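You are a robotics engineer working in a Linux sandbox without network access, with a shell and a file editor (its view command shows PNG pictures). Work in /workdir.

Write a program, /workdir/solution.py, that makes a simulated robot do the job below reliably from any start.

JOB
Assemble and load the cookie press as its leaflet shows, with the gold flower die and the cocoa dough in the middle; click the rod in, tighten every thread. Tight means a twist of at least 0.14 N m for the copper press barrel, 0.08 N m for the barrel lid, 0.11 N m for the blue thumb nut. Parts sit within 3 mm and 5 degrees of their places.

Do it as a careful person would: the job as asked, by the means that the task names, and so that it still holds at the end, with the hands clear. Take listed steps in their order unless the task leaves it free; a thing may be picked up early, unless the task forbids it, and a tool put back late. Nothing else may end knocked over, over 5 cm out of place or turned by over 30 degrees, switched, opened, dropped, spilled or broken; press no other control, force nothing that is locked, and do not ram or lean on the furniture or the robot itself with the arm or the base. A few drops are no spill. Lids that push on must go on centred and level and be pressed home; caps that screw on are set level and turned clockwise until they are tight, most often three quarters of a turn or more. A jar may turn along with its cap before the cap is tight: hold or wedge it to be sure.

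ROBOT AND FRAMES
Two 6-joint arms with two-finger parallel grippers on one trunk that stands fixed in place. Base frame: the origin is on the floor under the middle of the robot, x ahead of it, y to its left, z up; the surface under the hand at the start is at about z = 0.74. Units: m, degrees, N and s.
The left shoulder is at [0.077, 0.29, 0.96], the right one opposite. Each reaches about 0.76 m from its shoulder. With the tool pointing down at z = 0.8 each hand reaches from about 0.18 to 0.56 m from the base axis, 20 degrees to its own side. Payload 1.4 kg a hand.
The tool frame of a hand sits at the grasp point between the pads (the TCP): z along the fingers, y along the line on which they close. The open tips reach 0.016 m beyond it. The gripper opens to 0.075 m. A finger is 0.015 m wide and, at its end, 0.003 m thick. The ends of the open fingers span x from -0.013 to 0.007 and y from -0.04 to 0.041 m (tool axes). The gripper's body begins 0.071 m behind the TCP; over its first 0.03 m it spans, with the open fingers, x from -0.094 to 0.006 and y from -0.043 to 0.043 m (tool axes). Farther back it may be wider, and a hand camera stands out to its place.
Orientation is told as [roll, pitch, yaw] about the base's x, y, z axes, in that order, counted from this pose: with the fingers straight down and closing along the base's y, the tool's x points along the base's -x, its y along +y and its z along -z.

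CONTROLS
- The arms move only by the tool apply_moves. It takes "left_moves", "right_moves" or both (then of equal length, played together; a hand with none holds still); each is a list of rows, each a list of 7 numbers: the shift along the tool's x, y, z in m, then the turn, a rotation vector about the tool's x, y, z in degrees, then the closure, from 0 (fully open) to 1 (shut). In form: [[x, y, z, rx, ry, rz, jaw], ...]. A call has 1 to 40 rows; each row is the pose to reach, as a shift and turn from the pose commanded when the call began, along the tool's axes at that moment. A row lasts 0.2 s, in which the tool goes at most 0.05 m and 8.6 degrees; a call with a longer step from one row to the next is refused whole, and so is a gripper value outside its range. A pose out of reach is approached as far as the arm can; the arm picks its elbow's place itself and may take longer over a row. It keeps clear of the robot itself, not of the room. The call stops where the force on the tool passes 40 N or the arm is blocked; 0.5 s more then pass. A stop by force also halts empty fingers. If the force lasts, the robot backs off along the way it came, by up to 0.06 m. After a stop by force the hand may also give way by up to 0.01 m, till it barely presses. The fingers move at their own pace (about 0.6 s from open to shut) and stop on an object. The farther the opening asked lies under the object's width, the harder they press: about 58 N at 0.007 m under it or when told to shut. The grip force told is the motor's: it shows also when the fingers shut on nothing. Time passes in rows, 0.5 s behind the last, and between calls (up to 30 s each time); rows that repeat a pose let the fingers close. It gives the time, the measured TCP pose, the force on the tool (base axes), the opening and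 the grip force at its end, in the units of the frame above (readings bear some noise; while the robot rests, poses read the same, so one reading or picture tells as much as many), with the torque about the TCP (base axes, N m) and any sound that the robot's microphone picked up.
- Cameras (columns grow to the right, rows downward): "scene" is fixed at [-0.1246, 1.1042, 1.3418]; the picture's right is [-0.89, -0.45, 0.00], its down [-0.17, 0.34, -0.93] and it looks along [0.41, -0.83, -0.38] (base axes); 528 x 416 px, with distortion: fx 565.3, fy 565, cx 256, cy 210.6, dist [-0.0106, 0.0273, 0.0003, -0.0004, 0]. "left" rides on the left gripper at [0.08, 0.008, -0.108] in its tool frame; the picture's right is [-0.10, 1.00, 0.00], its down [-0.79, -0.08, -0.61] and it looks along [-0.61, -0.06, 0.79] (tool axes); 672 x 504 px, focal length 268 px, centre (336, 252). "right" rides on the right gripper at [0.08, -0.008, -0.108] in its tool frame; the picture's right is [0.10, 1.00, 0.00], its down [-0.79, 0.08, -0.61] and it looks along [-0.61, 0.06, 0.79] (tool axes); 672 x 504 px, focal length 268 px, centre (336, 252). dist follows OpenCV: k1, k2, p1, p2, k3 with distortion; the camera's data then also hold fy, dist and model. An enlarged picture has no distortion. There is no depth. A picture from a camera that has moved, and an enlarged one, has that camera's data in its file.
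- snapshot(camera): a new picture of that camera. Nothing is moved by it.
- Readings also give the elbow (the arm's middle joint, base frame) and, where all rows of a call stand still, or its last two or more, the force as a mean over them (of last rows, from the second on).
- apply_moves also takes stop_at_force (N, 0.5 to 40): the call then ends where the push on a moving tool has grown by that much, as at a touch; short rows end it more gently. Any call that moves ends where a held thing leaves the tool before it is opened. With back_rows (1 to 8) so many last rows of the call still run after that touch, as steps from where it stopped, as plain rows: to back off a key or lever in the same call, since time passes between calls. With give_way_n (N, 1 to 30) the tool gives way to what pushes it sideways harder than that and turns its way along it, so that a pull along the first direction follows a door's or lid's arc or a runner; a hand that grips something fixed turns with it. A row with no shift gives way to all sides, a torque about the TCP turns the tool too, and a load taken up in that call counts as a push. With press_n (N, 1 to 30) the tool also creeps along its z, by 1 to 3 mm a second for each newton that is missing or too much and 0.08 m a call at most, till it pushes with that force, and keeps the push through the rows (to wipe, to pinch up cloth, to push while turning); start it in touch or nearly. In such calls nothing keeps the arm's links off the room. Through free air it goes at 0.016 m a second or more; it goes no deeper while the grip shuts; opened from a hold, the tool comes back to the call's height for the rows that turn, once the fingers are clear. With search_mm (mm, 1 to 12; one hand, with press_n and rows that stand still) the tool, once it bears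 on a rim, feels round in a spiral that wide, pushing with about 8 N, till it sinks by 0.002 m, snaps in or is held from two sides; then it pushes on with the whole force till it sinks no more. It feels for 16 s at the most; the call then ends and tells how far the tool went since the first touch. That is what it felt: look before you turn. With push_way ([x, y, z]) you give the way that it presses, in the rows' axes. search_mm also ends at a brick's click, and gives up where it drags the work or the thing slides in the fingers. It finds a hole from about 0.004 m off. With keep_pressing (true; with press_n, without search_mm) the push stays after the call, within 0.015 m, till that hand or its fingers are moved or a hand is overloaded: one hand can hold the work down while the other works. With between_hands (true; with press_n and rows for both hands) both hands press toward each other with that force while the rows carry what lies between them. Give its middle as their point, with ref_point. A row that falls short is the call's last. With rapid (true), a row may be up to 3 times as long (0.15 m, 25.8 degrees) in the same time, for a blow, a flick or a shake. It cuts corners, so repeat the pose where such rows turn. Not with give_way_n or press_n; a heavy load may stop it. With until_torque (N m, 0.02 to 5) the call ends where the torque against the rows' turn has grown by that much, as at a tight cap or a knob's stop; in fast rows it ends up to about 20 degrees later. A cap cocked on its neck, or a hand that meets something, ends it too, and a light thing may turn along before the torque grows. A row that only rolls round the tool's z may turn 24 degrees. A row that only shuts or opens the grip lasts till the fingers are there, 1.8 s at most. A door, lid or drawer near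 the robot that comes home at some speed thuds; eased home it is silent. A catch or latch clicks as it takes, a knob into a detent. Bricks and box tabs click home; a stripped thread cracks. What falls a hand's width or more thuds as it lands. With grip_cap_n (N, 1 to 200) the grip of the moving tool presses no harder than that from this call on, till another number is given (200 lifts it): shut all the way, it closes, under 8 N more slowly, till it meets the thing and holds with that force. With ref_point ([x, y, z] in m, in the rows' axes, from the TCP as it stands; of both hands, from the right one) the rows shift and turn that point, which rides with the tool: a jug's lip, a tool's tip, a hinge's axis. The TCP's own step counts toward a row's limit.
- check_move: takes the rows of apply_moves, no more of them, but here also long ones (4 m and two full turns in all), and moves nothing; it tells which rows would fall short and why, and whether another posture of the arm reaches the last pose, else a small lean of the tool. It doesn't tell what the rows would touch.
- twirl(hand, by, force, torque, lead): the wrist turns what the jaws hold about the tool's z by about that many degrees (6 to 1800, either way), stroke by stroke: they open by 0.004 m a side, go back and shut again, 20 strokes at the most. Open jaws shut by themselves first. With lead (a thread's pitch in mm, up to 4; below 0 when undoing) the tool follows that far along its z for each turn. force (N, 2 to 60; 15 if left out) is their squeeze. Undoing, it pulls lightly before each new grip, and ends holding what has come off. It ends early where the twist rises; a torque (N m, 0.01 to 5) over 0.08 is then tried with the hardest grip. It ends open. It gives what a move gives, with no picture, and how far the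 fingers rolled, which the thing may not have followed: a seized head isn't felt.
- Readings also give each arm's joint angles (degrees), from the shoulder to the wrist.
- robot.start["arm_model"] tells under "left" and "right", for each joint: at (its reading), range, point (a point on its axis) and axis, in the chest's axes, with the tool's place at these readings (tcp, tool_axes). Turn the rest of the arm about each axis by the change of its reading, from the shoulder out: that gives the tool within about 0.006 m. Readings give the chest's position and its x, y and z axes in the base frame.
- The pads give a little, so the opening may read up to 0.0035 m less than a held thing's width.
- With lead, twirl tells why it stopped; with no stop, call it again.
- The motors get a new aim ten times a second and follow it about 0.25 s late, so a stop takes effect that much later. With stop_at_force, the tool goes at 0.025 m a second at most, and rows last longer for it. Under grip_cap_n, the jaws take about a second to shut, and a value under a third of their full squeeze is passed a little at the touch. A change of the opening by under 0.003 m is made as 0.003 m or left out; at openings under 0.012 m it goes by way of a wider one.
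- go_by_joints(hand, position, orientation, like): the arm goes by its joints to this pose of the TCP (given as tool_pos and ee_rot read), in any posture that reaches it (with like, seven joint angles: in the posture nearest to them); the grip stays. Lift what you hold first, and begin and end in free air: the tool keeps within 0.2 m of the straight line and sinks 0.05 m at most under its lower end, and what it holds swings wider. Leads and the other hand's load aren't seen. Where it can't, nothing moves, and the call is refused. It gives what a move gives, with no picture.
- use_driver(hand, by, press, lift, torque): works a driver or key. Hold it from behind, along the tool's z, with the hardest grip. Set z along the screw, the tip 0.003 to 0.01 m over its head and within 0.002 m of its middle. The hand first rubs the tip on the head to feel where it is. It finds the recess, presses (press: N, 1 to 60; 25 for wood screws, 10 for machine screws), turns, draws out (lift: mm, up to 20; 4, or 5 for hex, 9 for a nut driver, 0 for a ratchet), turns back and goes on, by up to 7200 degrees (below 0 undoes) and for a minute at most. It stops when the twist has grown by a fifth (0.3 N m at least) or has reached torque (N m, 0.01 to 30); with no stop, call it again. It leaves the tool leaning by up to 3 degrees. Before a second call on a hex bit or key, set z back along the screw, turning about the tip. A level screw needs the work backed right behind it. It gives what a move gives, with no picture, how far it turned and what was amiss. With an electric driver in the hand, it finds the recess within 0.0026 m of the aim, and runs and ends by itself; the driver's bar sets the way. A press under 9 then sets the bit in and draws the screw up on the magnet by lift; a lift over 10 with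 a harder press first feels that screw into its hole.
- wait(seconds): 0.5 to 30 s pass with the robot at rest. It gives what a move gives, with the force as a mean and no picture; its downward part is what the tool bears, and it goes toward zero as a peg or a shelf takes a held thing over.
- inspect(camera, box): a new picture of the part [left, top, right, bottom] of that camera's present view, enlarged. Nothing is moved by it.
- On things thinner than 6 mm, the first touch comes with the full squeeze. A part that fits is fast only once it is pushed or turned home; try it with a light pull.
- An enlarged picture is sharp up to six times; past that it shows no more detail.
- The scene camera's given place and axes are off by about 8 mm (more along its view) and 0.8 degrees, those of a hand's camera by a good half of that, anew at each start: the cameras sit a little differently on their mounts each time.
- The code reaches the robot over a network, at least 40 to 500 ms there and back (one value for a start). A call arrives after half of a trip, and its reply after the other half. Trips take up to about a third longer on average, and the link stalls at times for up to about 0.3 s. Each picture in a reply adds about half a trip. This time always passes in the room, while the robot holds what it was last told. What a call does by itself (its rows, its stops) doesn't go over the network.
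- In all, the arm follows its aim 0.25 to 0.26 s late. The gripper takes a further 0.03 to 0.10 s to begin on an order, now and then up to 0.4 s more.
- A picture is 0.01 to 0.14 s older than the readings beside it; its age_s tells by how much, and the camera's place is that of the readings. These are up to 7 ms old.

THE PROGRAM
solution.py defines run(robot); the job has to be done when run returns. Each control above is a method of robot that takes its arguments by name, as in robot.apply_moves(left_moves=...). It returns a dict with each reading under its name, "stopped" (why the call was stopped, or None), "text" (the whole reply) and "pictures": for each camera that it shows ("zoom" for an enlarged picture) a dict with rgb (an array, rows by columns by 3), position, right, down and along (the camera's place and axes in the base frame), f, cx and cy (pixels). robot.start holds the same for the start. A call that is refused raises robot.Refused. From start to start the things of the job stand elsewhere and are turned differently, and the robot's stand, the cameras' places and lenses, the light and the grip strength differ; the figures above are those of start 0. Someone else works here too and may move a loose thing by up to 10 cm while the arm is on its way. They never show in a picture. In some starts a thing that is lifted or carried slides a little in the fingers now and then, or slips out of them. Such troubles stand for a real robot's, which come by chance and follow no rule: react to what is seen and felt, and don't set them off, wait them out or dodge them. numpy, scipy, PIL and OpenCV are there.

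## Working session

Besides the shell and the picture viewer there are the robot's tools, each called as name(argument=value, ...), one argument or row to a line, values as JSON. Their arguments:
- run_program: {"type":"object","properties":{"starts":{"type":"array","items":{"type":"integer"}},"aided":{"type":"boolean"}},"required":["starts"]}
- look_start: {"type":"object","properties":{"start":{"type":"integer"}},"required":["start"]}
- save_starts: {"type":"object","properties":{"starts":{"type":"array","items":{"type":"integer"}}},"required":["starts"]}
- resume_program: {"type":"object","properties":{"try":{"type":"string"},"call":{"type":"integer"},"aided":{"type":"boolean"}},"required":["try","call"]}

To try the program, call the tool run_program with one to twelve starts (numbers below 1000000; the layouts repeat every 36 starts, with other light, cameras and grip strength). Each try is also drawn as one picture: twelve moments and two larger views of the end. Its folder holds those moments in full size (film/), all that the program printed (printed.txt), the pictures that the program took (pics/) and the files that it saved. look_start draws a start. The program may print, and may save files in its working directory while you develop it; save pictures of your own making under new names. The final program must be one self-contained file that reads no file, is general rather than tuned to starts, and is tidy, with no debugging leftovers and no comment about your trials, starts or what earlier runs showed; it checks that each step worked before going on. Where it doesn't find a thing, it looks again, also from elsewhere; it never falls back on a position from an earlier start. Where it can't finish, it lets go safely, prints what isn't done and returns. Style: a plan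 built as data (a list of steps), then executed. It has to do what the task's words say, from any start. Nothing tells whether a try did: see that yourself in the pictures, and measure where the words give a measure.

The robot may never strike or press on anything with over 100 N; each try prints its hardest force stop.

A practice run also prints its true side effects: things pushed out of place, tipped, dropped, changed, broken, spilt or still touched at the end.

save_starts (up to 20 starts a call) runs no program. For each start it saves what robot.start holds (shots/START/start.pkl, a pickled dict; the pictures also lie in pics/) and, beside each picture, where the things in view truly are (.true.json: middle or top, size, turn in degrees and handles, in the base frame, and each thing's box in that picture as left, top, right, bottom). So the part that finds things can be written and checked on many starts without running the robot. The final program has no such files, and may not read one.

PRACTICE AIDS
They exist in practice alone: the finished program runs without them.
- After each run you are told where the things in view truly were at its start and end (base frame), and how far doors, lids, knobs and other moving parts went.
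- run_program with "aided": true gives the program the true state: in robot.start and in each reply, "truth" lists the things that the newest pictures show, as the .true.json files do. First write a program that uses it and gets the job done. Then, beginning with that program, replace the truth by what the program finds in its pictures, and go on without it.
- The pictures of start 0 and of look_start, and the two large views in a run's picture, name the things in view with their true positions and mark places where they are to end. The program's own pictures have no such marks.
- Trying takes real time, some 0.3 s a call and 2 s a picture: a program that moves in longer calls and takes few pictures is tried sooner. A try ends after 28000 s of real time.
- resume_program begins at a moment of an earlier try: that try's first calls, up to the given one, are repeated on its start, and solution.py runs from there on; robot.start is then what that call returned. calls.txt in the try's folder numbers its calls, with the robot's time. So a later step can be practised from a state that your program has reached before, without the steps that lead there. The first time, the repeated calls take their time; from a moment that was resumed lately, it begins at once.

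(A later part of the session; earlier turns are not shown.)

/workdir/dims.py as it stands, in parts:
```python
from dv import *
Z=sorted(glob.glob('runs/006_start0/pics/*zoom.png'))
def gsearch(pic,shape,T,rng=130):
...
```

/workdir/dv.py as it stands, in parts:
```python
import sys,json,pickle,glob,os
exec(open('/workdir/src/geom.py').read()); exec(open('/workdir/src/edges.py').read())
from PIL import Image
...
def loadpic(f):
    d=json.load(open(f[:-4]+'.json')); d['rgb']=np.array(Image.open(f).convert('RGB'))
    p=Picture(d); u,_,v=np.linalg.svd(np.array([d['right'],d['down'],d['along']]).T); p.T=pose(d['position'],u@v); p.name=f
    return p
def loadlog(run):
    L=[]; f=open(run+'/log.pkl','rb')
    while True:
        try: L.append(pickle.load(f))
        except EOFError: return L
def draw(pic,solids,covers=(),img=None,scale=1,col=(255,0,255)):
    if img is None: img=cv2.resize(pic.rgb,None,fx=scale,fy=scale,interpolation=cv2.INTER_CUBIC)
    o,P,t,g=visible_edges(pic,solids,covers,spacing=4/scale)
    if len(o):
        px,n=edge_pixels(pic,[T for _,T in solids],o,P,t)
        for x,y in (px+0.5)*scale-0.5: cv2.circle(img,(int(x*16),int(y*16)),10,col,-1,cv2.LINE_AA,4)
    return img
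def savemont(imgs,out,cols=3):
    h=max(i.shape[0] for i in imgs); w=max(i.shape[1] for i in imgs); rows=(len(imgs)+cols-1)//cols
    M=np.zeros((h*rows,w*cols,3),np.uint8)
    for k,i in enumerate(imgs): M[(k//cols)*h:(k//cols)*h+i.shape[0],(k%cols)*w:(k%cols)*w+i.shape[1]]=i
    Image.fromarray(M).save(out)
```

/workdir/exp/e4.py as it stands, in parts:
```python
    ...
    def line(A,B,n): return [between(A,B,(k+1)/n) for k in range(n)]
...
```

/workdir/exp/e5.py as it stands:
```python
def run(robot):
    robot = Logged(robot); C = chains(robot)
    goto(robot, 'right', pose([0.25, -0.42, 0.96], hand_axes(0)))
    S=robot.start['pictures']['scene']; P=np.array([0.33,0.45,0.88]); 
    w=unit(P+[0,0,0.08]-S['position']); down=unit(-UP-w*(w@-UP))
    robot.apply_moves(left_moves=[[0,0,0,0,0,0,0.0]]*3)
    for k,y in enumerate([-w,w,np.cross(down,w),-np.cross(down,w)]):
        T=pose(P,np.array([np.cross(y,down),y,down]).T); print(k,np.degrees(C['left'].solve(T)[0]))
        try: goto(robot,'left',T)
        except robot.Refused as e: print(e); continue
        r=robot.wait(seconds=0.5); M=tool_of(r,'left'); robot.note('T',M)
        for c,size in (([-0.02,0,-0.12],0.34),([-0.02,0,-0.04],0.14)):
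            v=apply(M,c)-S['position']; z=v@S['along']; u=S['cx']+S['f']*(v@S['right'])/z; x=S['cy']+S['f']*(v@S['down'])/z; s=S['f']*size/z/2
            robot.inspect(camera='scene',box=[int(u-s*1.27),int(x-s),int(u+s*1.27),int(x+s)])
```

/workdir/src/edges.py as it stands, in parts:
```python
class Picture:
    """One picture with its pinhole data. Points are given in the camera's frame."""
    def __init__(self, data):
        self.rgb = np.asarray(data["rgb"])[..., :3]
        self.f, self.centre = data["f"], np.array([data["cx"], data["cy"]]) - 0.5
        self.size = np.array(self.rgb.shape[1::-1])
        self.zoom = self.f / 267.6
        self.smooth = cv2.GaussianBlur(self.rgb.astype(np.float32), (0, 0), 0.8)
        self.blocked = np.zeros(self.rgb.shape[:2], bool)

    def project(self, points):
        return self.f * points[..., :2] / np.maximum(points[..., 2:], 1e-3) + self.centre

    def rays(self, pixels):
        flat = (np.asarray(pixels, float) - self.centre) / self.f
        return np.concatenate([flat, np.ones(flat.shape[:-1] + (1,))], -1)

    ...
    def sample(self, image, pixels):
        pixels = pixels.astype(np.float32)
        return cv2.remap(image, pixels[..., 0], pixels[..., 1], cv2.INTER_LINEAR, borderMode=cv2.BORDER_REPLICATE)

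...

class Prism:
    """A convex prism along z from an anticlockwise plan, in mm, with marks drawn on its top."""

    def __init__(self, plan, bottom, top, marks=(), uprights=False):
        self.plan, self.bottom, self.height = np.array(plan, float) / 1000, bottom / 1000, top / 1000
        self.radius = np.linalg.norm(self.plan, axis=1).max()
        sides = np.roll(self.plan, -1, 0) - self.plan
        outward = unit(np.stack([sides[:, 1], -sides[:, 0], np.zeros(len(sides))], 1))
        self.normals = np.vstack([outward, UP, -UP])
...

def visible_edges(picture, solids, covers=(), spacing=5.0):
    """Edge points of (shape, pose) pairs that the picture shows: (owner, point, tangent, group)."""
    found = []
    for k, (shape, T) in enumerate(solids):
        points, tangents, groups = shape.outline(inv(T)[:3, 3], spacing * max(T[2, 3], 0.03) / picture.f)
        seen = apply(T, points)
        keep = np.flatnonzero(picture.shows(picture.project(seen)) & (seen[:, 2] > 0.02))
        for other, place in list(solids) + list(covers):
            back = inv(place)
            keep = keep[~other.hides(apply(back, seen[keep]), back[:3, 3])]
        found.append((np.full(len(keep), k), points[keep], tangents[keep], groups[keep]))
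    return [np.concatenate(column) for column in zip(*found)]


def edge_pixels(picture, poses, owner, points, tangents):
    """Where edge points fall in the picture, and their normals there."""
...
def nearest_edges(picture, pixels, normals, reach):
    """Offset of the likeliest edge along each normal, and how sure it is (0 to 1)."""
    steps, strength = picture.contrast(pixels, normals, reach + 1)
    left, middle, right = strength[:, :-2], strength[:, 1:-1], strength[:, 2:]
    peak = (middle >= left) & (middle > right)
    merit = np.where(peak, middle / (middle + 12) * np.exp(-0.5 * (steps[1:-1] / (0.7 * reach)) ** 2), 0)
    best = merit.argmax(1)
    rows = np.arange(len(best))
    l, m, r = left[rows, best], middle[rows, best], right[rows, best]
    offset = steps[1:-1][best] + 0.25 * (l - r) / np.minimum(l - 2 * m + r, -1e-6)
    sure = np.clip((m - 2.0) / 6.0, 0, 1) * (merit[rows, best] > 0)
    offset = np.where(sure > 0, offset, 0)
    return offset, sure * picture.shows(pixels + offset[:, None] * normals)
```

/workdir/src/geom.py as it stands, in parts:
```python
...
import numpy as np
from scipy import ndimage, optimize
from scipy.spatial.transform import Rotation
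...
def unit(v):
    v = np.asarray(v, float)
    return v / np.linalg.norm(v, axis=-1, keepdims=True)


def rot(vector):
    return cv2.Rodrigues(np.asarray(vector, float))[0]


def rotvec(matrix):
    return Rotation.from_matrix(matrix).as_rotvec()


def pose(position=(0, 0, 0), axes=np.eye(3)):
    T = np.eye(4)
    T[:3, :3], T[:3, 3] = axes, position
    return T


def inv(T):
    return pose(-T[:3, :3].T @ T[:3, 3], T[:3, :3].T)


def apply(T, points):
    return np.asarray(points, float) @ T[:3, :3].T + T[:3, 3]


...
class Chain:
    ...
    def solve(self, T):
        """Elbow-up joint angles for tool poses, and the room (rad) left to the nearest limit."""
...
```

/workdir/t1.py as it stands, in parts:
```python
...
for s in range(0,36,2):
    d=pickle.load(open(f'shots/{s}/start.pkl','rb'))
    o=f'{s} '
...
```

run_program(
  starts=[0],
)

```text
start 0: the program ran to its end; ended at 12 s after 15 calls; force stops 0; side effects: none; picture: runs/010_start0/film.png
truly, at the start (base frame, m): cookie press foot middle [0.433, 0.132, 0.756], turned 97.0 degrees; flower die middle [0.393, 0.33, 0.763], turned -88.0 degrees; honey dough round middle [0.402, -0.089, 0.759], turned -92.0 degrees; cocoa dough round middle [0.342, -0.051, 0.759], turned -92.0 degrees; honey dough round middle [0.34, -0.122, 0.759], turned -92.0 degrees; press piston middle [0.25, 0.153, 0.753], turned 9.0 degrees; press handle middle [0.322, 0.085, 0.746], turned 58.0 degrees; copper press barrel middle [0.524, 0.199, 0.765], turned -90.0 degrees; piston rod middle [0.506, -0.034, 0.795], turned -83.0 degrees; barrel lid middle [0.543, 0.08, 0.751], turned -148.0 degrees; blue thumb nut middle [0.255, 0.093, 0.748], turned -69.0 degrees; dough plate middle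 [0.362, -0.088, 0.746], turned -92.0 degrees; star die middle [0.313, 0.327, 0.763], turned -88.0 degrees; rod holder middle [0.506, -0.034, 0.756], turned -83.0 degrees; die holder middle [0.393, 0.33, 0.75], turned -88.0 degrees; ribbon die middle [0.473, 0.334, 0.763], turned -88.0 degrees
truly, at the end (base frame, m): cookie press foot middle [0.433, 0.132, 0.756], turned 97.0 degrees; flower die middle [0.393, 0.33, 0.763], turned -88.0 degrees; honey dough round middle [0.402, -0.089, 0.759], turned -92.0 degrees; cocoa dough round middle [0.342, -0.051, 0.759], turned -92.0 degrees; honey dough round middle [0.34, -0.122, 0.759], turned -92.0 degrees; press piston middle [0.25, 0.153, 0.753], turned 9.0 degrees; press handle middle [0.322, 0.085, 0.746], turned 58.0 degrees; copper press barrel middle [0.524, 0.199, 0.765], turned -90.0 degrees; piston rod middle [0.506, -0.034, 0.795], turned -83.0 degrees; barrel lid middle [0.543, 0.08, 0.751], turned -148.0 degrees; blue thumb nut middle [0.255, 0.093, 0.748], turned -69.0 degrees; star die middle [0.313, 0.327, 0.763], turned -88.0 degrees; die holder middle [0.393, 0.33, 0.75], turned -88.0 degrees; sugar bee middle [0.495, 0.51, 0.764], turned 0.0 degrees; ribbon die middle [0.473, 0.334, 0.763], turned -88.0 degrees; sugar flower middle [0.495, 0.555, 0.762], turned 0.0 degrees
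0 [-18.5179  27.2615  97.7549  62.6302 114.5078  17.9407]
1 [ -13.5071   11.2509  119.9301   58.688   113.7435 -156.6315]
it found no way there; nothing moved
2 [-23.2267  14.5704 110.8128  60.104  115.0481 102.7887]
3 [ -9.9536  24.5744 106.7425  60.0636 113.087  -62.826 ]
```

```bash
cd /workdir; cat > t5.py <<'E'
from dv import *
R='runs/010_start0'; L=loadlog(R); Ts=[l[3] for l in L if l[1]=='note']; Z=sorted(glob.glob(R+'/pics/*zoom.png')); im=[]
for k,f in enumerate(Z):
    p=loadpic(f); T=inv(p.T)@Ts[k//2]; side=abs(T[2,1])>0.7
    big=k%2==0; s=0.0006 if big else 0.00025; a0,z0=(-0.19,-0.31) if big else (-0.105 if side else -0.08,-0.11)
    A,Zz=np.meshgrid(a0+s*np.arange(640),z0+s*np.arange(560)); P=np.stack([A*side,A*(not side),Zz],-1)
    img=np.clip((p.sample(p.rgb,p.project(apply(T,P)))/255.)**0.55*255,0,255).astype(np.uint8)
    st=0.05 if big else 0.02
    for v in np.arange(-0.3,0.31,st):
        x=int((v-a0)/s); y=int((v-z0)/s); cv2.line(img,(x,0),(x,560),(255,255,0),1); cv2.line(img,(0,y),(640,y),(255,255,0),1)
        cv2.putText(img,'%d'%round(v*1000),(x+2,12),0,0.4,(255,0,0)); cv2.putText(img,'%d'%round(v*1000),(2,y-2),0,0.4,(255,0,0))
    im.append(img)
savemont(im[:2]+im[-2:],'v/a.png',2); print(len(im))
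E
cat runs/010_start0/printed.txt; python3 t5.py
```

```text
0 [-18.5179  27.2615  97.7549  62.6302 114.5078  17.9407]
1 [ -13.5071   11.2509  119.9301   58.688   113.7435 -156.6315]
it found no way there; nothing moved
2 [-23.2267  14.5704 110.8128  60.104  115.0481 102.7887]
3 [ -9.9536  24.5744 106.7425  60.0636 113.087  -62.826 ]
6
```

View /workdir/v/a.png

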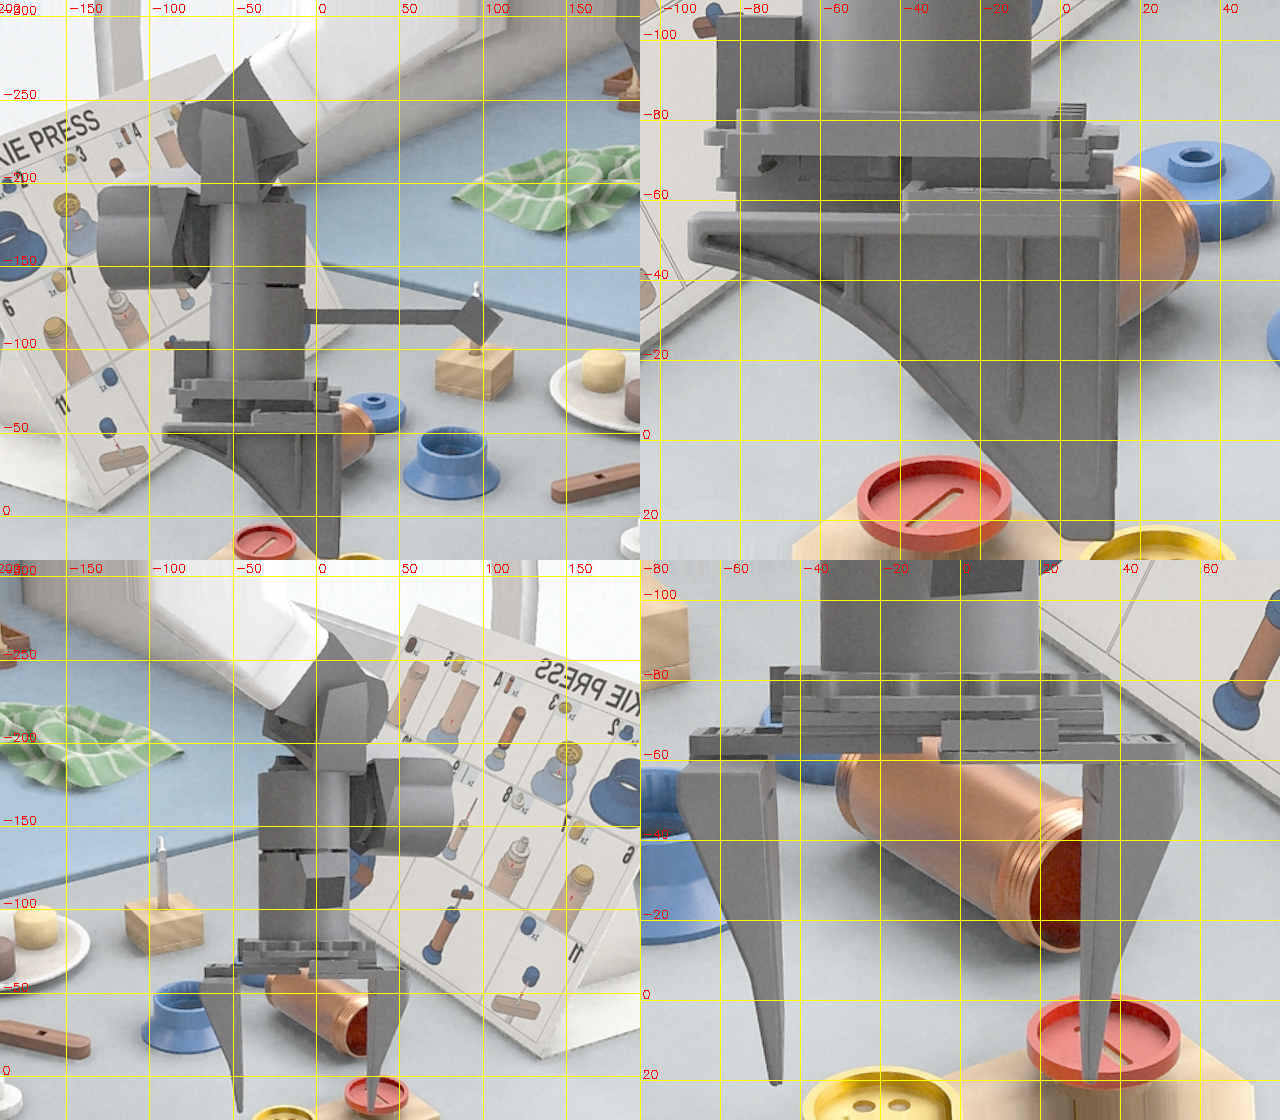

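```bash
cd /workdir
cat > fing.py <<'E'
from dv import *
def mount0(h):
    s=1 if h=='left' else -1
    along=unit([-0.6095,-0.06*s,0.7905]); right=unit([-0.098*s,0.9952,0]); right=unit(right-along*(along@right))
    return pose([0.0798,0.008*s,-0.1077],np.array([right,np.cross(along,right),along]).T)
def pts(V,w):
    V=V/1000; P=[];T=[]
    for s in (-1,1):
        U=V*[1,s,1]+[0,s*w/2,0]
        for a,b,n in ((0,1,8),(1,2,14),(2,3,24),(4,5,16),(5,6,24),(7,4,1),(0,8,0)):
            if n: P.append(U[a]+np.linspace(0.12,0.88,n)[:,None]*(U[b]-U[a])); T.append(np.tile(unit(U[b]-U[a]),(n,1)))
    return np.vstack(P),np.vstack(T)
if __name__=='__main__':
    Z=sorted(glob.glob('runs/009_start0/pics/*zoom.png')); W=[.0751,.0529,.03,.0081]; pics=[loadpic(z) for z in Z]
    # hand-read corners (left finger,right finger) per view
    obs={0:[[(123,169),(561,131)],[(186,164),(495,137)],[(251,158),(427,143)],[(315,153),(362,149)]],
         1:[[(139,218),(557,186)],[(198,213),(494,193)],[(261,212),(428,200)],[None,None]],
         4:[[(107,169),(578,130)],[(170,163),(511,136)],[(236,158),(443,141)],[(300,153),(378,148)]],
         5:[[(33,263),(655,212)],[(107,258),(577,222)],[(184,253),(499,232)],[(259,245),(419,237)]]}
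    M=mount0('left')
    def f(x):
        C=inv(M@pose(x[:3]/1000,rot(x[3:6]/100))); r=[x[4:6]*0,x[3:6]*0.3]
        for i,k in enumerate(obs):
            for p,w,o in zip(pics,W,obs[k]):
                for s,u in zip((-1,1),o):
                    if u: r.append(p.project(apply(C,x[6+3*i:9+3*i]/1000*[1,s,1]+[0,s*w/2,0]))-u)
        r.append((x[6:9:2]-[6.5,16])*10); r.append([(x[11]-16)*3])
        return np.concatenate(r)
    s=optimize.least_squares(f,np.r_[np.zeros(6),7,0,16,-6,0,16,7,3,16,7,7,-12.]); print(s.x,np.abs(s.fun).mean())
    C=M@pose(s.x[:3]/1000,rot(s.x[3:6]/100))
    def onplane(p,u,ax,val):
        r=C[:3,:3]@p.rays(u); return (C[:3,3]+r*(val-C[ax,3])/r[ax])*1000
    for u in ((139,218),(141,320),(137,500),(5,385)): print(onplane(pics[0],u,1,-W[0]/2))
    for u in ((557,186),(569,293),(602,500),(668,305)): print(onplane(pics[0],u,1,W[0]/2))
    for u in ((58,500),(259,245)): print(onplane(pics[3],u,0,0.0065))
    for u in ((590,425),(419,237)): print(onplane(pics[3],u,0,0.0065))
    pickle.dump(C,open('v/C.pkl','wb'))
E
python3 fing.py
```

```text
[ -1.11    3.36    5.777  -0.361  -0.069  -0.44    6.5     0.034  15.997  -4.347   0.046  16.03    6.869   2.649  15.577   6.674   7.637 -10.666] 0.7115669184157298
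[ -4.269 -37.55   16.566]
[-16.855 -37.55    2.679]
[-34.458 -37.55  -22.806]
[ 11.711 -37.55  -41.079]
[-3.904 37.55  15.698]
[-16.739  37.55    1.658]
[-34.588  37.55  -27.727]
[ 12.734  37.55  -36.418]
[  6.5   -29.519 -53.419]
[  6.5   -11.661 -10.04 ]
[  6.5    26.844 -47.651]
[  6.5    11.589 -11.068]
```

```bash
cd /workdir; python3 - <<'E'
s=open('src/edges.py').read()
a=s.index('class Prism:'); b=s.index('def visible_edges')
s=s[:a]+'''class Block:
    """The convex hull of some corners, with the straight lines on it that show as edges, in mm."""

    def __init__(self, corners, lines=()):
        self.corners = np.array(corners, float) / 1000
        self.faces = spatial.ConvexHull(self.corners).equations
        self.lines = np.array(lines, float).reshape(-1, 2, 3) / 1000
        self.radius = np.linalg.norm(self.corners[:, :2], axis=1).max()
        self.height = self.corners[:, 2].max()

    def outline(self, eye, spacing):
        points, tangents = [np.zeros((0, 3))], [np.zeros((0, 3))]
        for a, b in self.lines:
            count = max(1, int(np.linalg.norm(b - a) / spacing))
            points.append(a + (np.arange(count)[:, None] + 0.5) / count * (b - a))
            tangents.append(np.tile(unit(b - a), (count, 1)))
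        points = np.concatenate(points)
        return points, np.concatenate(tangents), np.zeros(len(points), int)

    def hides(self, points, eye):
        with np.errstate(all="ignore"):
            rate = unit(eye - points) @ self.faces[:, :3].T
            t = -(points @ self.faces[:, :3].T + self.faces[:, 3]) / rate
        enter = np.where(rate < 0, t, 0).max(1)
        leave = np.where(rate > 0, t, np.inf).min(1)
        return (leave > np.maximum(enter, 0) + 6e-4) & (enter < np.linalg.norm(eye - points, axis=1))


def prism(plan, bottom, top, marks=(), uprights=False):
    """An upright block over a convex plan; marks are further outlines on its top."""
    loops = [np.c_[loop, np.full(len(loop), z)] for loop, z in [(plan, bottom), (plan, top)] + [(m, top) for m in marks]]
    lines = [pair for loop in loops for pair in zip(loop, np.roll(loop, -1, 0))]
    return Block(np.vstack(loops[:2]), lines + (list(zip(loops[0], loops[1])) if uprights else []))


'''+s[b:]
s=s.replace("""        self.blocked = np.zeros(self.rgb.shape[:2], bool)
""","""        self.blocked = np.zeros(self.rgb.shape[:2], bool)
        gx, gy = (cv2.Sobel(self.smooth, cv2.CV_32F, dx, 1 - dx) / 8 for dx in (1, 0))
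        xx, yy, xy = (np.einsum("ijk,ijk->ij", a, b) for a, b in ((gx, gx), (gy, gy), (gx, gy)))
        self.grain = max(math.sqrt(np.median(xx + yy)), 0.9)
        self.grain_ways = np.dstack([xx - yy, 2 * xy]) / (xx + yy + (3 * self.grain + 1.5) ** 2)[..., None]
""").replace("grain_ways","edge_ways")
s=s.replace("sure = np.clip((m - 2.0) / 6.0, 0, 1)","sure = np.clip((m - 1.6 * picture.grain) / (2 * picture.grain + 3), 0, 1)")
s+='''

class Fit:
    """A pose found in a picture. support is the share of the expected edges that are there."""

    def __init__(self, T, support, seen, doubt):
        self.T, self.support, self.seen, self.doubt = T, support, seen, doubt
        self.merit = support - 0.006 * doubt


def likely_shifts(picture, solids, covers, frame, spread, count):
    """Shifts (in the frame's axes) at which the outline of the solids matches the picture best."""
    poses = [T for _, T in solids]
    owner, points, tangents, _ = visible_edges(picture, solids, covers, 3.0)
    if len(owner) < 12:
        return []
    few = np.linspace(0, len(owner) - 1, min(len(owner), 140)).astype(int)
    owner, points, tangents = owner[few], points[few], tangents[few]
    pixels, normals = edge_pixels(picture, poses, owner, points, tangents)
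    ways = np.stack([normals[:, 0] ** 2 - normals[:, 1] ** 2, 2 * normals[:, 0] * normals[:, 1]], 1)
    seen = np.einsum("nij,nj->ni", np.array(poses)[owner, :3, :3], points) + np.array(poses)[owner, :3, 3]
    motion = np.stack([picture.project(seen + 1e-4 * axis * s) - pixels for axis, s in zip(frame[:3, :3].T, spread)], -1) / 1e-4
    rates, axes = np.linalg.eigh(np.einsum("nik,nil->kl", motion, motion) / len(motion))
    rates = np.sqrt(np.maximum(rates, 1e-9))
    step = max(1.5, 3 * rates.max() / 16)
    grid = [np.linspace(-3, 3, 2 * n + 1) if n else np.zeros(1) for n in np.rint(3 * rates / step).astype(int)]
    tries = np.stack(np.meshgrid(*grid, indexing="ij"), -1).reshape(-1, 3)
    tries = tries[np.sum(tries ** 2, 1) <= 9.5]
    shifts = tries @ axes.T * spread
    field = cv2.GaussianBlur(picture.edge_ways, (0, 0), 0.55 * step) * max(1.0, step / 3)
    at = picture.project(seen + (shifts @ frame[:3, :3].T)[:, None])
    score = np.einsum("tnk,nk->t", picture.sample(field, at), ways) / len(ways) - 0.005 * np.sum(tries ** 2, 1)
    best = []
    while len(best) < count and score.max() > -1:
        k = score.argmax()
        best.append((shifts[k], step))
        score[np.linalg.norm((tries - tries[k]) * rates, axis=1) < 2.5 * step] = -2
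    return best


def locate(picture, body, guess, frame, spread, covers=(), count=3):
    """Fit a rigid body, a list of (shape, pose), to the picture's edges.

    guess is its likely pose; spread gives how far it may be off along and about the axes of frame."""
    spread = np.asarray(spread, float)

    def placed(x):
        T = frame @ pose(x[:3], rot(x[3:])) @ inv(frame) @ guess
        return T, [(shape, T @ at) for shape, at in body]

    fits = []
    for shift, step in likely_shifts(picture, placed(np.zeros(6))[1], covers, frame, spread[:3], count):
        x = np.r_[shift, np.zeros(3)]
        reaches = [int(r) for r in np.rint(np.geomspace(max(2 * step, 2 + picture.zoom), 2, 7))] + [2, 2]
        for k, reach in enumerate(reaches):
            T, solids = placed(x)
            poses = [at for _, at in solids]
            if k in (0, 4):
                owner, points, tangents, _ = visible_edges(picture, solids, covers, 3.0)
            if len(owner) < 12:
                break
            pixels, normals = edge_pixels(picture, poses, owner, points, tangents)
            offset, sure = nearest_edges(picture, pixels, normals, reach)
            weight = sure / (1 + (offset / (0.3 * reach)) ** 2)
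            seen = np.einsum("nij,nj->ni", np.array(poses)[owner, :3, :3], points) + np.array(poses)[owner, :3, 3]
            pull = np.c_[normals, -np.sum(normals * seen[:, :2], 1) / seen[:, 2]] * picture.f / seen[:, 2:]
            J = np.hstack([pull @ frame[:3, :3], np.cross(seen - apply(frame, x[:3]), pull) @ frame[:3, :3]])
            noise = (0.2 * reach) ** 2 + (6e-5 * picture.f / seen[:, 2].mean()) ** 2
            weight = weight / noise * min(0.5, 60 / len(weight))
            H = J.T @ (weight[:, None] * J) + np.diag(spread ** -2)
            x = x + np.linalg.solve(H, J.T @ (weight * offset) - x / spread ** 2)
        else:
            near = 0.7 + 0.15 * picture.zoom
            support = np.mean(sure * np.exp(-0.5 * (offset / near) ** 2))
            fits.append(Fit(placed(x)[0], support, 3.0 * len(owner) * seen[:, 2].mean() / picture.f, np.sum((x / spread) ** 2)))
    return max(fits, key=lambda fit: fit.merit, default=None)
'''
open('src/edges.py','w').write(s)
s=open('src/geom.py').read().replace("from scipy import ndimage, optimize","from scipy import ndimage, optimize, spatial"); open('src/geom.py','w').write(s)
E
cat > fing2.py <<'E'
from dv import *
from fing import mount0
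class Lines(Block):
    def hides(self,p,e): return np.zeros(len(p),bool)
def fingers(V,w):
    out=[]
    for s in (-1,1):
        U=V*[1,s,1]+[0,s*w*500,0]
        L=[(U[a]+.1*(U[b]-U[a]),U[a]+.9*(U[b]-U[a])) for a,b in ((0,1),(1,2),(2,3),(4,5),(5,6))]+[(U[7]-[0,s*.4,0],U[7]+[0,s*.4,0])]
        out.append((Lines(U,L),np.eye(4)))
    return out
V=np.array([(6.5,0,16),(-4.2,0,16),(-16.8,0,2.2),(-34.5,0,-25),(6.7,2.8,15.3),(6.6,7.6,-10.7),(6.5,24,-48),(6.6,1.7,16.3)])
data=[(loadpic(z),w,'left') for z,w in zip(sorted(glob.glob('runs/009_start0/pics/*zoom.png'))[:3],[.0751,.0529,.03])]
for s in range(36):
    d=pickle.load(open(f'shots/{s}/start.pkl','rb'))
    for h in ('left','right'):
        p=Picture(d['pictures'][h]); data.append((p,d[h+'_width'],h))
import time
for it in range(3):
    t=time.time(); Ts=[]
    for p,w,h in data:
        G=inv(mount0(h)); f=locate(p,fingers(V,w),G,pose(axes=G[:3,:3]),[.005]*3+[.008]*3); Ts.append(f)
    E=np.array([np.r_[(inv(f.T)[:3,3]-mount0(h)[:3,3])*1000,np.degrees(rotvec(inv(f.T)[:3,:3]@mount0(h)[:3,:3].T)),f.support] for f,(p,w,h) in zip(Ts,data)])
    print('t',time.time()-t,'mean',E[3:].mean(0),'\n sd',E[3:].std(0),'min sup',np.sort(E[:,6])[:5]); print(E[:4])
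    # refine vertices, poses marginalised
    H=np.eye(24)/0.7**2; b=np.zeros(24)
    for f,(p,w,h) in zip(Ts,data):
        get=lambda V:np.vstack([np.vstack([l[0]+np.linspace(0,1,n)[:,None]*(l[1]-l[0]) for l,n in zip(s.lines,(5,8,14,10,14,2))]) for s,_ in fingers(V,w)])
        P=get(V); tn=np.vstack([np.vstack([np.tile(unit(l[1]-l[0]),(n,1)) for l,n in zip(s.lines,(5,8,14,10,14,2))]) for s,_ in fingers(V,w)])
        px,n=edge_pixels(p,[f.T],np.zeros(len(P),int),P,tn); off,su=nearest_edges(p,px,n,3); wt=su/(1+(off/0.7)**2)/0.25
        J=np.stack([((p.project(apply(f.T,get(V+e.reshape(8,3))))-px)*n).sum(1)/1e-3 for e in np.eye(24)*1e-3],1)
        K=np.stack([((p.project(apply(pose(e[:3],rot(e[3:]))@f.T,P))-px)*n).sum(1)/1e-6 for e in np.eye(6)*1e-6],1)
        D=inv(f.T); D=inv(mount0(h))@D; D=inv(D); x=np.r_[D[:3,3],rotvec(D[:3,:3])]; S=np.diag(np.array([.004]*3+[.008]*3)**-2)
        A=K.T@(wt[:,None]*K)+S; B=J.T@(wt[:,None]*K); g=K.T@(wt*off)-S@x
        H+=J.T@(wt[:,None]*J)-B@np.linalg.solve(A,B.T); b+=J.T@(wt*off)-B@np.linalg.solve(A,g)
    for k in (1,4,7,10): H[k,k]+=1e4
    V=V+np.linalg.solve(H,b).reshape(8,3); print(np.round(V,2).tolist())
o=np.argsort(E[:,6])[:2]
savemont([draw(data[k][0],[(s,Ts[k].T) for s,_ in fingers(V,data[k][1])]) for k in [0,*o]],'v/a.png')
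E
python3 fing2.py
```

```text
t 4.607288360595703 mean [ 0.862 -0.482  2.715  0.017 -0.406 -0.     0.936] 
 sd [4.025 2.806 4.451 0.311 0.221 0.277 0.043] min sup [0.67  0.81  0.822 0.863 0.872]
[[-6.27  -1.66   2.107  0.13  -0.207 -0.025  0.953]
 [-5.679 -1.333  3.481  0.364 -0.658 -0.127  0.863]
 [-4.944 -1.557  3.975  0.359 -1.047 -0.298  0.822]
 [-5.616 -0.585  3.201  0.536 -0.555  0.151  0.962]]
[[6.5, -0.0, 15.76], [-4.65, -0.01, 15.94], [-16.95, -0.0, 2.34], [-34.77, 0.02, -24.83], [6.45, 2.56, 15.26], [7.4, 6.75, -12.64], [8.82, 20.62, -49.49], [6.17, 1.7, 15.89]]
t 3.866502523422241 mean [-0.435 -0.434  1.684  0.037  0.034  0.007  0.948] 
 sd [3.825 2.562 4.496 0.257 0.244 0.236 0.046] min sup [0.659 0.829 0.843 0.863 0.877]
[[-6.44  -1.623  2.174  0.125 -0.371  0.008  0.98 ]
 [-7.11  -1.674  2.722  0.182 -0.226 -0.089  0.907]
 [-7.843 -2.127  2.619  0.097  0.036 -0.3    0.843]
 [-6.512 -1.243  2.568  0.291 -0.307  0.057  0.977]]
[[6.49, -0.0, 15.26], [-4.61, -0.02, 15.57], [-16.9, -0.01, 2.04], [-34.53, 0.04, -24.91], [6.43, 2.47, 15.24], [7.86, 6.44, -13.72], [9.82, 19.42, -49.91], [6.0, 1.7, 15.68]]
t 3.744694948196411 mean [-0.426 -0.419  1.248  0.041  0.017  0.01   0.95 ] 
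 sd [3.763 2.518 4.505 0.302 0.259 0.22  0.044] min sup [0.665 0.845 0.846 0.865 0.887]
[[-6.271 -1.803  1.89   0.07  -0.471 -0.031  0.984]
 [-7.195 -1.914  2.286  0.094 -0.214 -0.127  0.923]
 [-8.296 -2.328  2.081  0.011  0.195 -0.31   0.845]
 [-6.375 -1.453  2.239  0.216 -0.387  0.021  0.98 ]]
[[6.49, -0.0, 14.88], [-4.45, -0.03, 15.21], [-16.8, -0.02, 1.67], [-34.26, 0.05, -24.95], [6.51, 2.42, 15.24], [8.14, 6.33, -14.31], [10.24, 18.97, -50.05], [6.04, 1.7, 15.41]]
```

```bash
cd /workdir && ls && wc -l src/* exp/* && cat src/geom.py
```

```text
camfit.py
dims.py
dims2.py
dv.py
errm.py
exp
fing.py
fing2.py
lay.py
mont.py
pics
runs
shots
solution.py
src
start0
t1.py
t2.py
t3.py
t4.py
t5.py
v
  243 src/edges.py
  152 src/geom.py
   21 src/shapes.py
   32 exp/dev.py
   16 exp/e2.py
   20 exp/e3.py
   31 exp/e4.py
   14 exp/e5.py
  529 total
import math

import cv2
import numpy as np
from scipy import ndimage, optimize, spatial
from scipy.spatial.transform import Rotation

UP = np.array([0.0, 0.0, 1.0])
FINGERS_DOWN = np.diag([-1.0, 1.0, -1.0])


def unit(v):
    v = np.asarray(v, float)
    return v / np.linalg.norm(v, axis=-1, keepdims=True)


def rot(vector):
    return cv2.Rodrigues(np.asarray(vector, float))[0]


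def rotvec(matrix):
    return Rotation.from_matrix(matrix).as_rotvec()


def pose(position=(0, 0, 0), axes=np.eye(3)):
    T = np.eye(4)
    T[:3, :3], T[:3, 3] = axes, position
    return T


def inv(T):
    return pose(-T[:3, :3].T @ T[:3, 3], T[:3, :3].T)


def apply(T, points):
    return np.asarray(points, float) @ T[:3, :3].T + T[:3, 3]


def shifted(T, shift):
    return pose(T[:3, 3] + shift, T[:3, :3])


def turned(T, vector, about):
    R = rot(vector)
    return pose(about + R @ (T[:3, 3] - about), R @ T[:3, :3])


def swing(a, b):
    """Rotation vector that takes direction a to direction b."""
    c = np.cross(a, b)
    s = np.linalg.norm(c)
    return c / s * math.atan2(s, np.dot(a, b)) if s > 1e-9 else np.zeros(3)


def between(A, B, share):
    turn = rotvec(A[:3, :3].T @ B[:3, :3])
    return pose(A[:3, 3] + share * (B[:3, 3] - A[:3, 3]), A[:3, :3] @ rot(share * turn))


def gap(A, B):
    """Distance in m and angle in degrees between two poses."""
    return np.linalg.norm(A[:3, 3] - B[:3, 3]), math.degrees(np.linalg.norm(rotvec(A[:3, :3].T @ B[:3, :3])))


def wrap(angle, period=2 * math.pi):
    return (angle + period / 2) % period - period / 2


def heading(degrees):
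    return np.array([math.cos(math.radians(degrees)), math.sin(math.radians(degrees)), 0.0])


def hand_axes(yaw, pitch=0.0, roll=0.0):
    """Tool axes, fingers down, then rolled, pitched and yawed (degrees)."""
    return Rotation.from_euler("xyz", [roll, pitch, yaw], degrees=True).as_matrix() @ FINGERS_DOWN


def rpy(axes):
    return Rotation.from_matrix(axes @ FINGERS_DOWN).as_euler("xyz", degrees=True)


def turns_about(axis, angles):
    """Rotation matrices about one axis for an array of angles."""
    K = np.array([[0, -axis[2], axis[1]], [axis[2], 0, -axis[0]], [-axis[1], axis[0], 0]])
    a = np.asarray(angles, float)[..., None, None]
    return np.eye(3) + np.sin(a) * K + (1 - np.cos(a)) * (K @ K)


def angle_about(axis, a, b):
    """Signed angle from a to b, seen along the axis."""
    along = (a @ axis) * (b @ axis)
    return np.arctan2(np.cross(a, b) @ axis, np.sum(a * b, -1) - along)


class Chain:
    """Kinematics of one arm, in the base frame and in radians."""

    def __init__(self, model, chest):
        used = [0, 1, 3, 4, 5, 6]
        self.q0 = np.radians(model["at"])[used]
        self.low, self.high = np.radians(model["range"])[used].T
        self.points = apply(chest, model["point"])[used]
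        self.axes = unit(np.array(model["axis"])[used] @ chest[:3, :3].T)
        u, _, v = np.linalg.svd(np.array(model["tool_axes"]).T)
        self.tool = chest @ pose(model["tcp"], u @ v)
        self.wrist = self.points[4] + self.axes[4] * (self.axes[4] @ (self.points[5] - self.points[4]))

    def links(self, q):
        """The displacement of each link from where the model gives it: [..., 6, 4, 4]."""
        q = np.asarray(q, float)
        out, T = [], np.eye(4)
        for j in range(6):
            step = np.zeros(q.shape[:-1] + (4, 4))
            step[..., :3, :3] = turns_about(self.axes[j], q[..., j] - self.q0[j])
            step[..., :3, 3] = self.points[j] - step[..., :3, :3] @ self.points[j]
            step[..., 3, 3] = 1
            T = T @ step
            out.append(T)
        return np.stack(out, -3)

    def forward(self, q):
        return self.links(q)[..., 5, :, :] @ self.tool

    def solve(self, T):
        """Elbow-up joint angles for tool poses, and the room (rad) left to the nearest limit."""
        D = np.asarray(T) @ inv(self.tool)
        a, p = self.axes, self.points
        wrist = D[..., :3, :3] @ self.wrist + D[..., :3, 3]
        d1 = angle_about(a[0], self.wrist - p[0], wrist - p[0])
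        back = turns_about(a[0], -d1)
        R = back @ D[..., :3, :3]
        wrist = (back @ (wrist - p[0])[..., None])[..., 0] + p[0]
        roll_axis = R @ a[5]
        side = np.cross(a[4], a[5]) @ a[1]
        d5 = (np.arcsin(np.clip(roll_axis @ a[1], -1, 1)) - math.asin(a[5] @ a[1])) * np.sign(side)
        R5 = turns_about(a[4], d5)
        pitch = angle_about(a[1], R5 @ a[5], roll_axis)
        Rp = turns_about(a[1], pitch)
        d6 = angle_about(a[5], a[4], np.swapaxes(Rp @ R5, -1, -2) @ R @ a[4])
        reach = wrist - Rp @ (self.wrist - p[3]) - p[1]
        flat = np.eye(3) - np.outer(a[1], a[1])
        upper, fore = flat @ (p[2] - p[1]), flat @ (p[3] - p[2])
        lu, lf = np.linalg.norm(upper), np.linalg.norm(fore)
        cosine = (np.sum((reach @ flat) ** 2, -1) - lu ** 2 - lf ** 2) / (2 * lu * lf)
        bend = angle_about(a[1], upper, fore)
        d3 = np.sign(bend) * np.arccos(np.clip(cosine, -1, 1)) - bend
        d2 = angle_about(a[1], upper + turns_about(a[1], d3) @ fore, reach)
        q = self.q0 + np.stack([d1, d2, d3, pitch - d2 - d3, d5, d6], -1)
        middle = (self.low + self.high) / 2
        q = middle + wrap(q - middle)
        room = np.minimum(q - self.low, self.high - q).min(-1)
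        return q, np.where(np.abs(cosine) > 1, 1 - np.abs(cosine), room)
```

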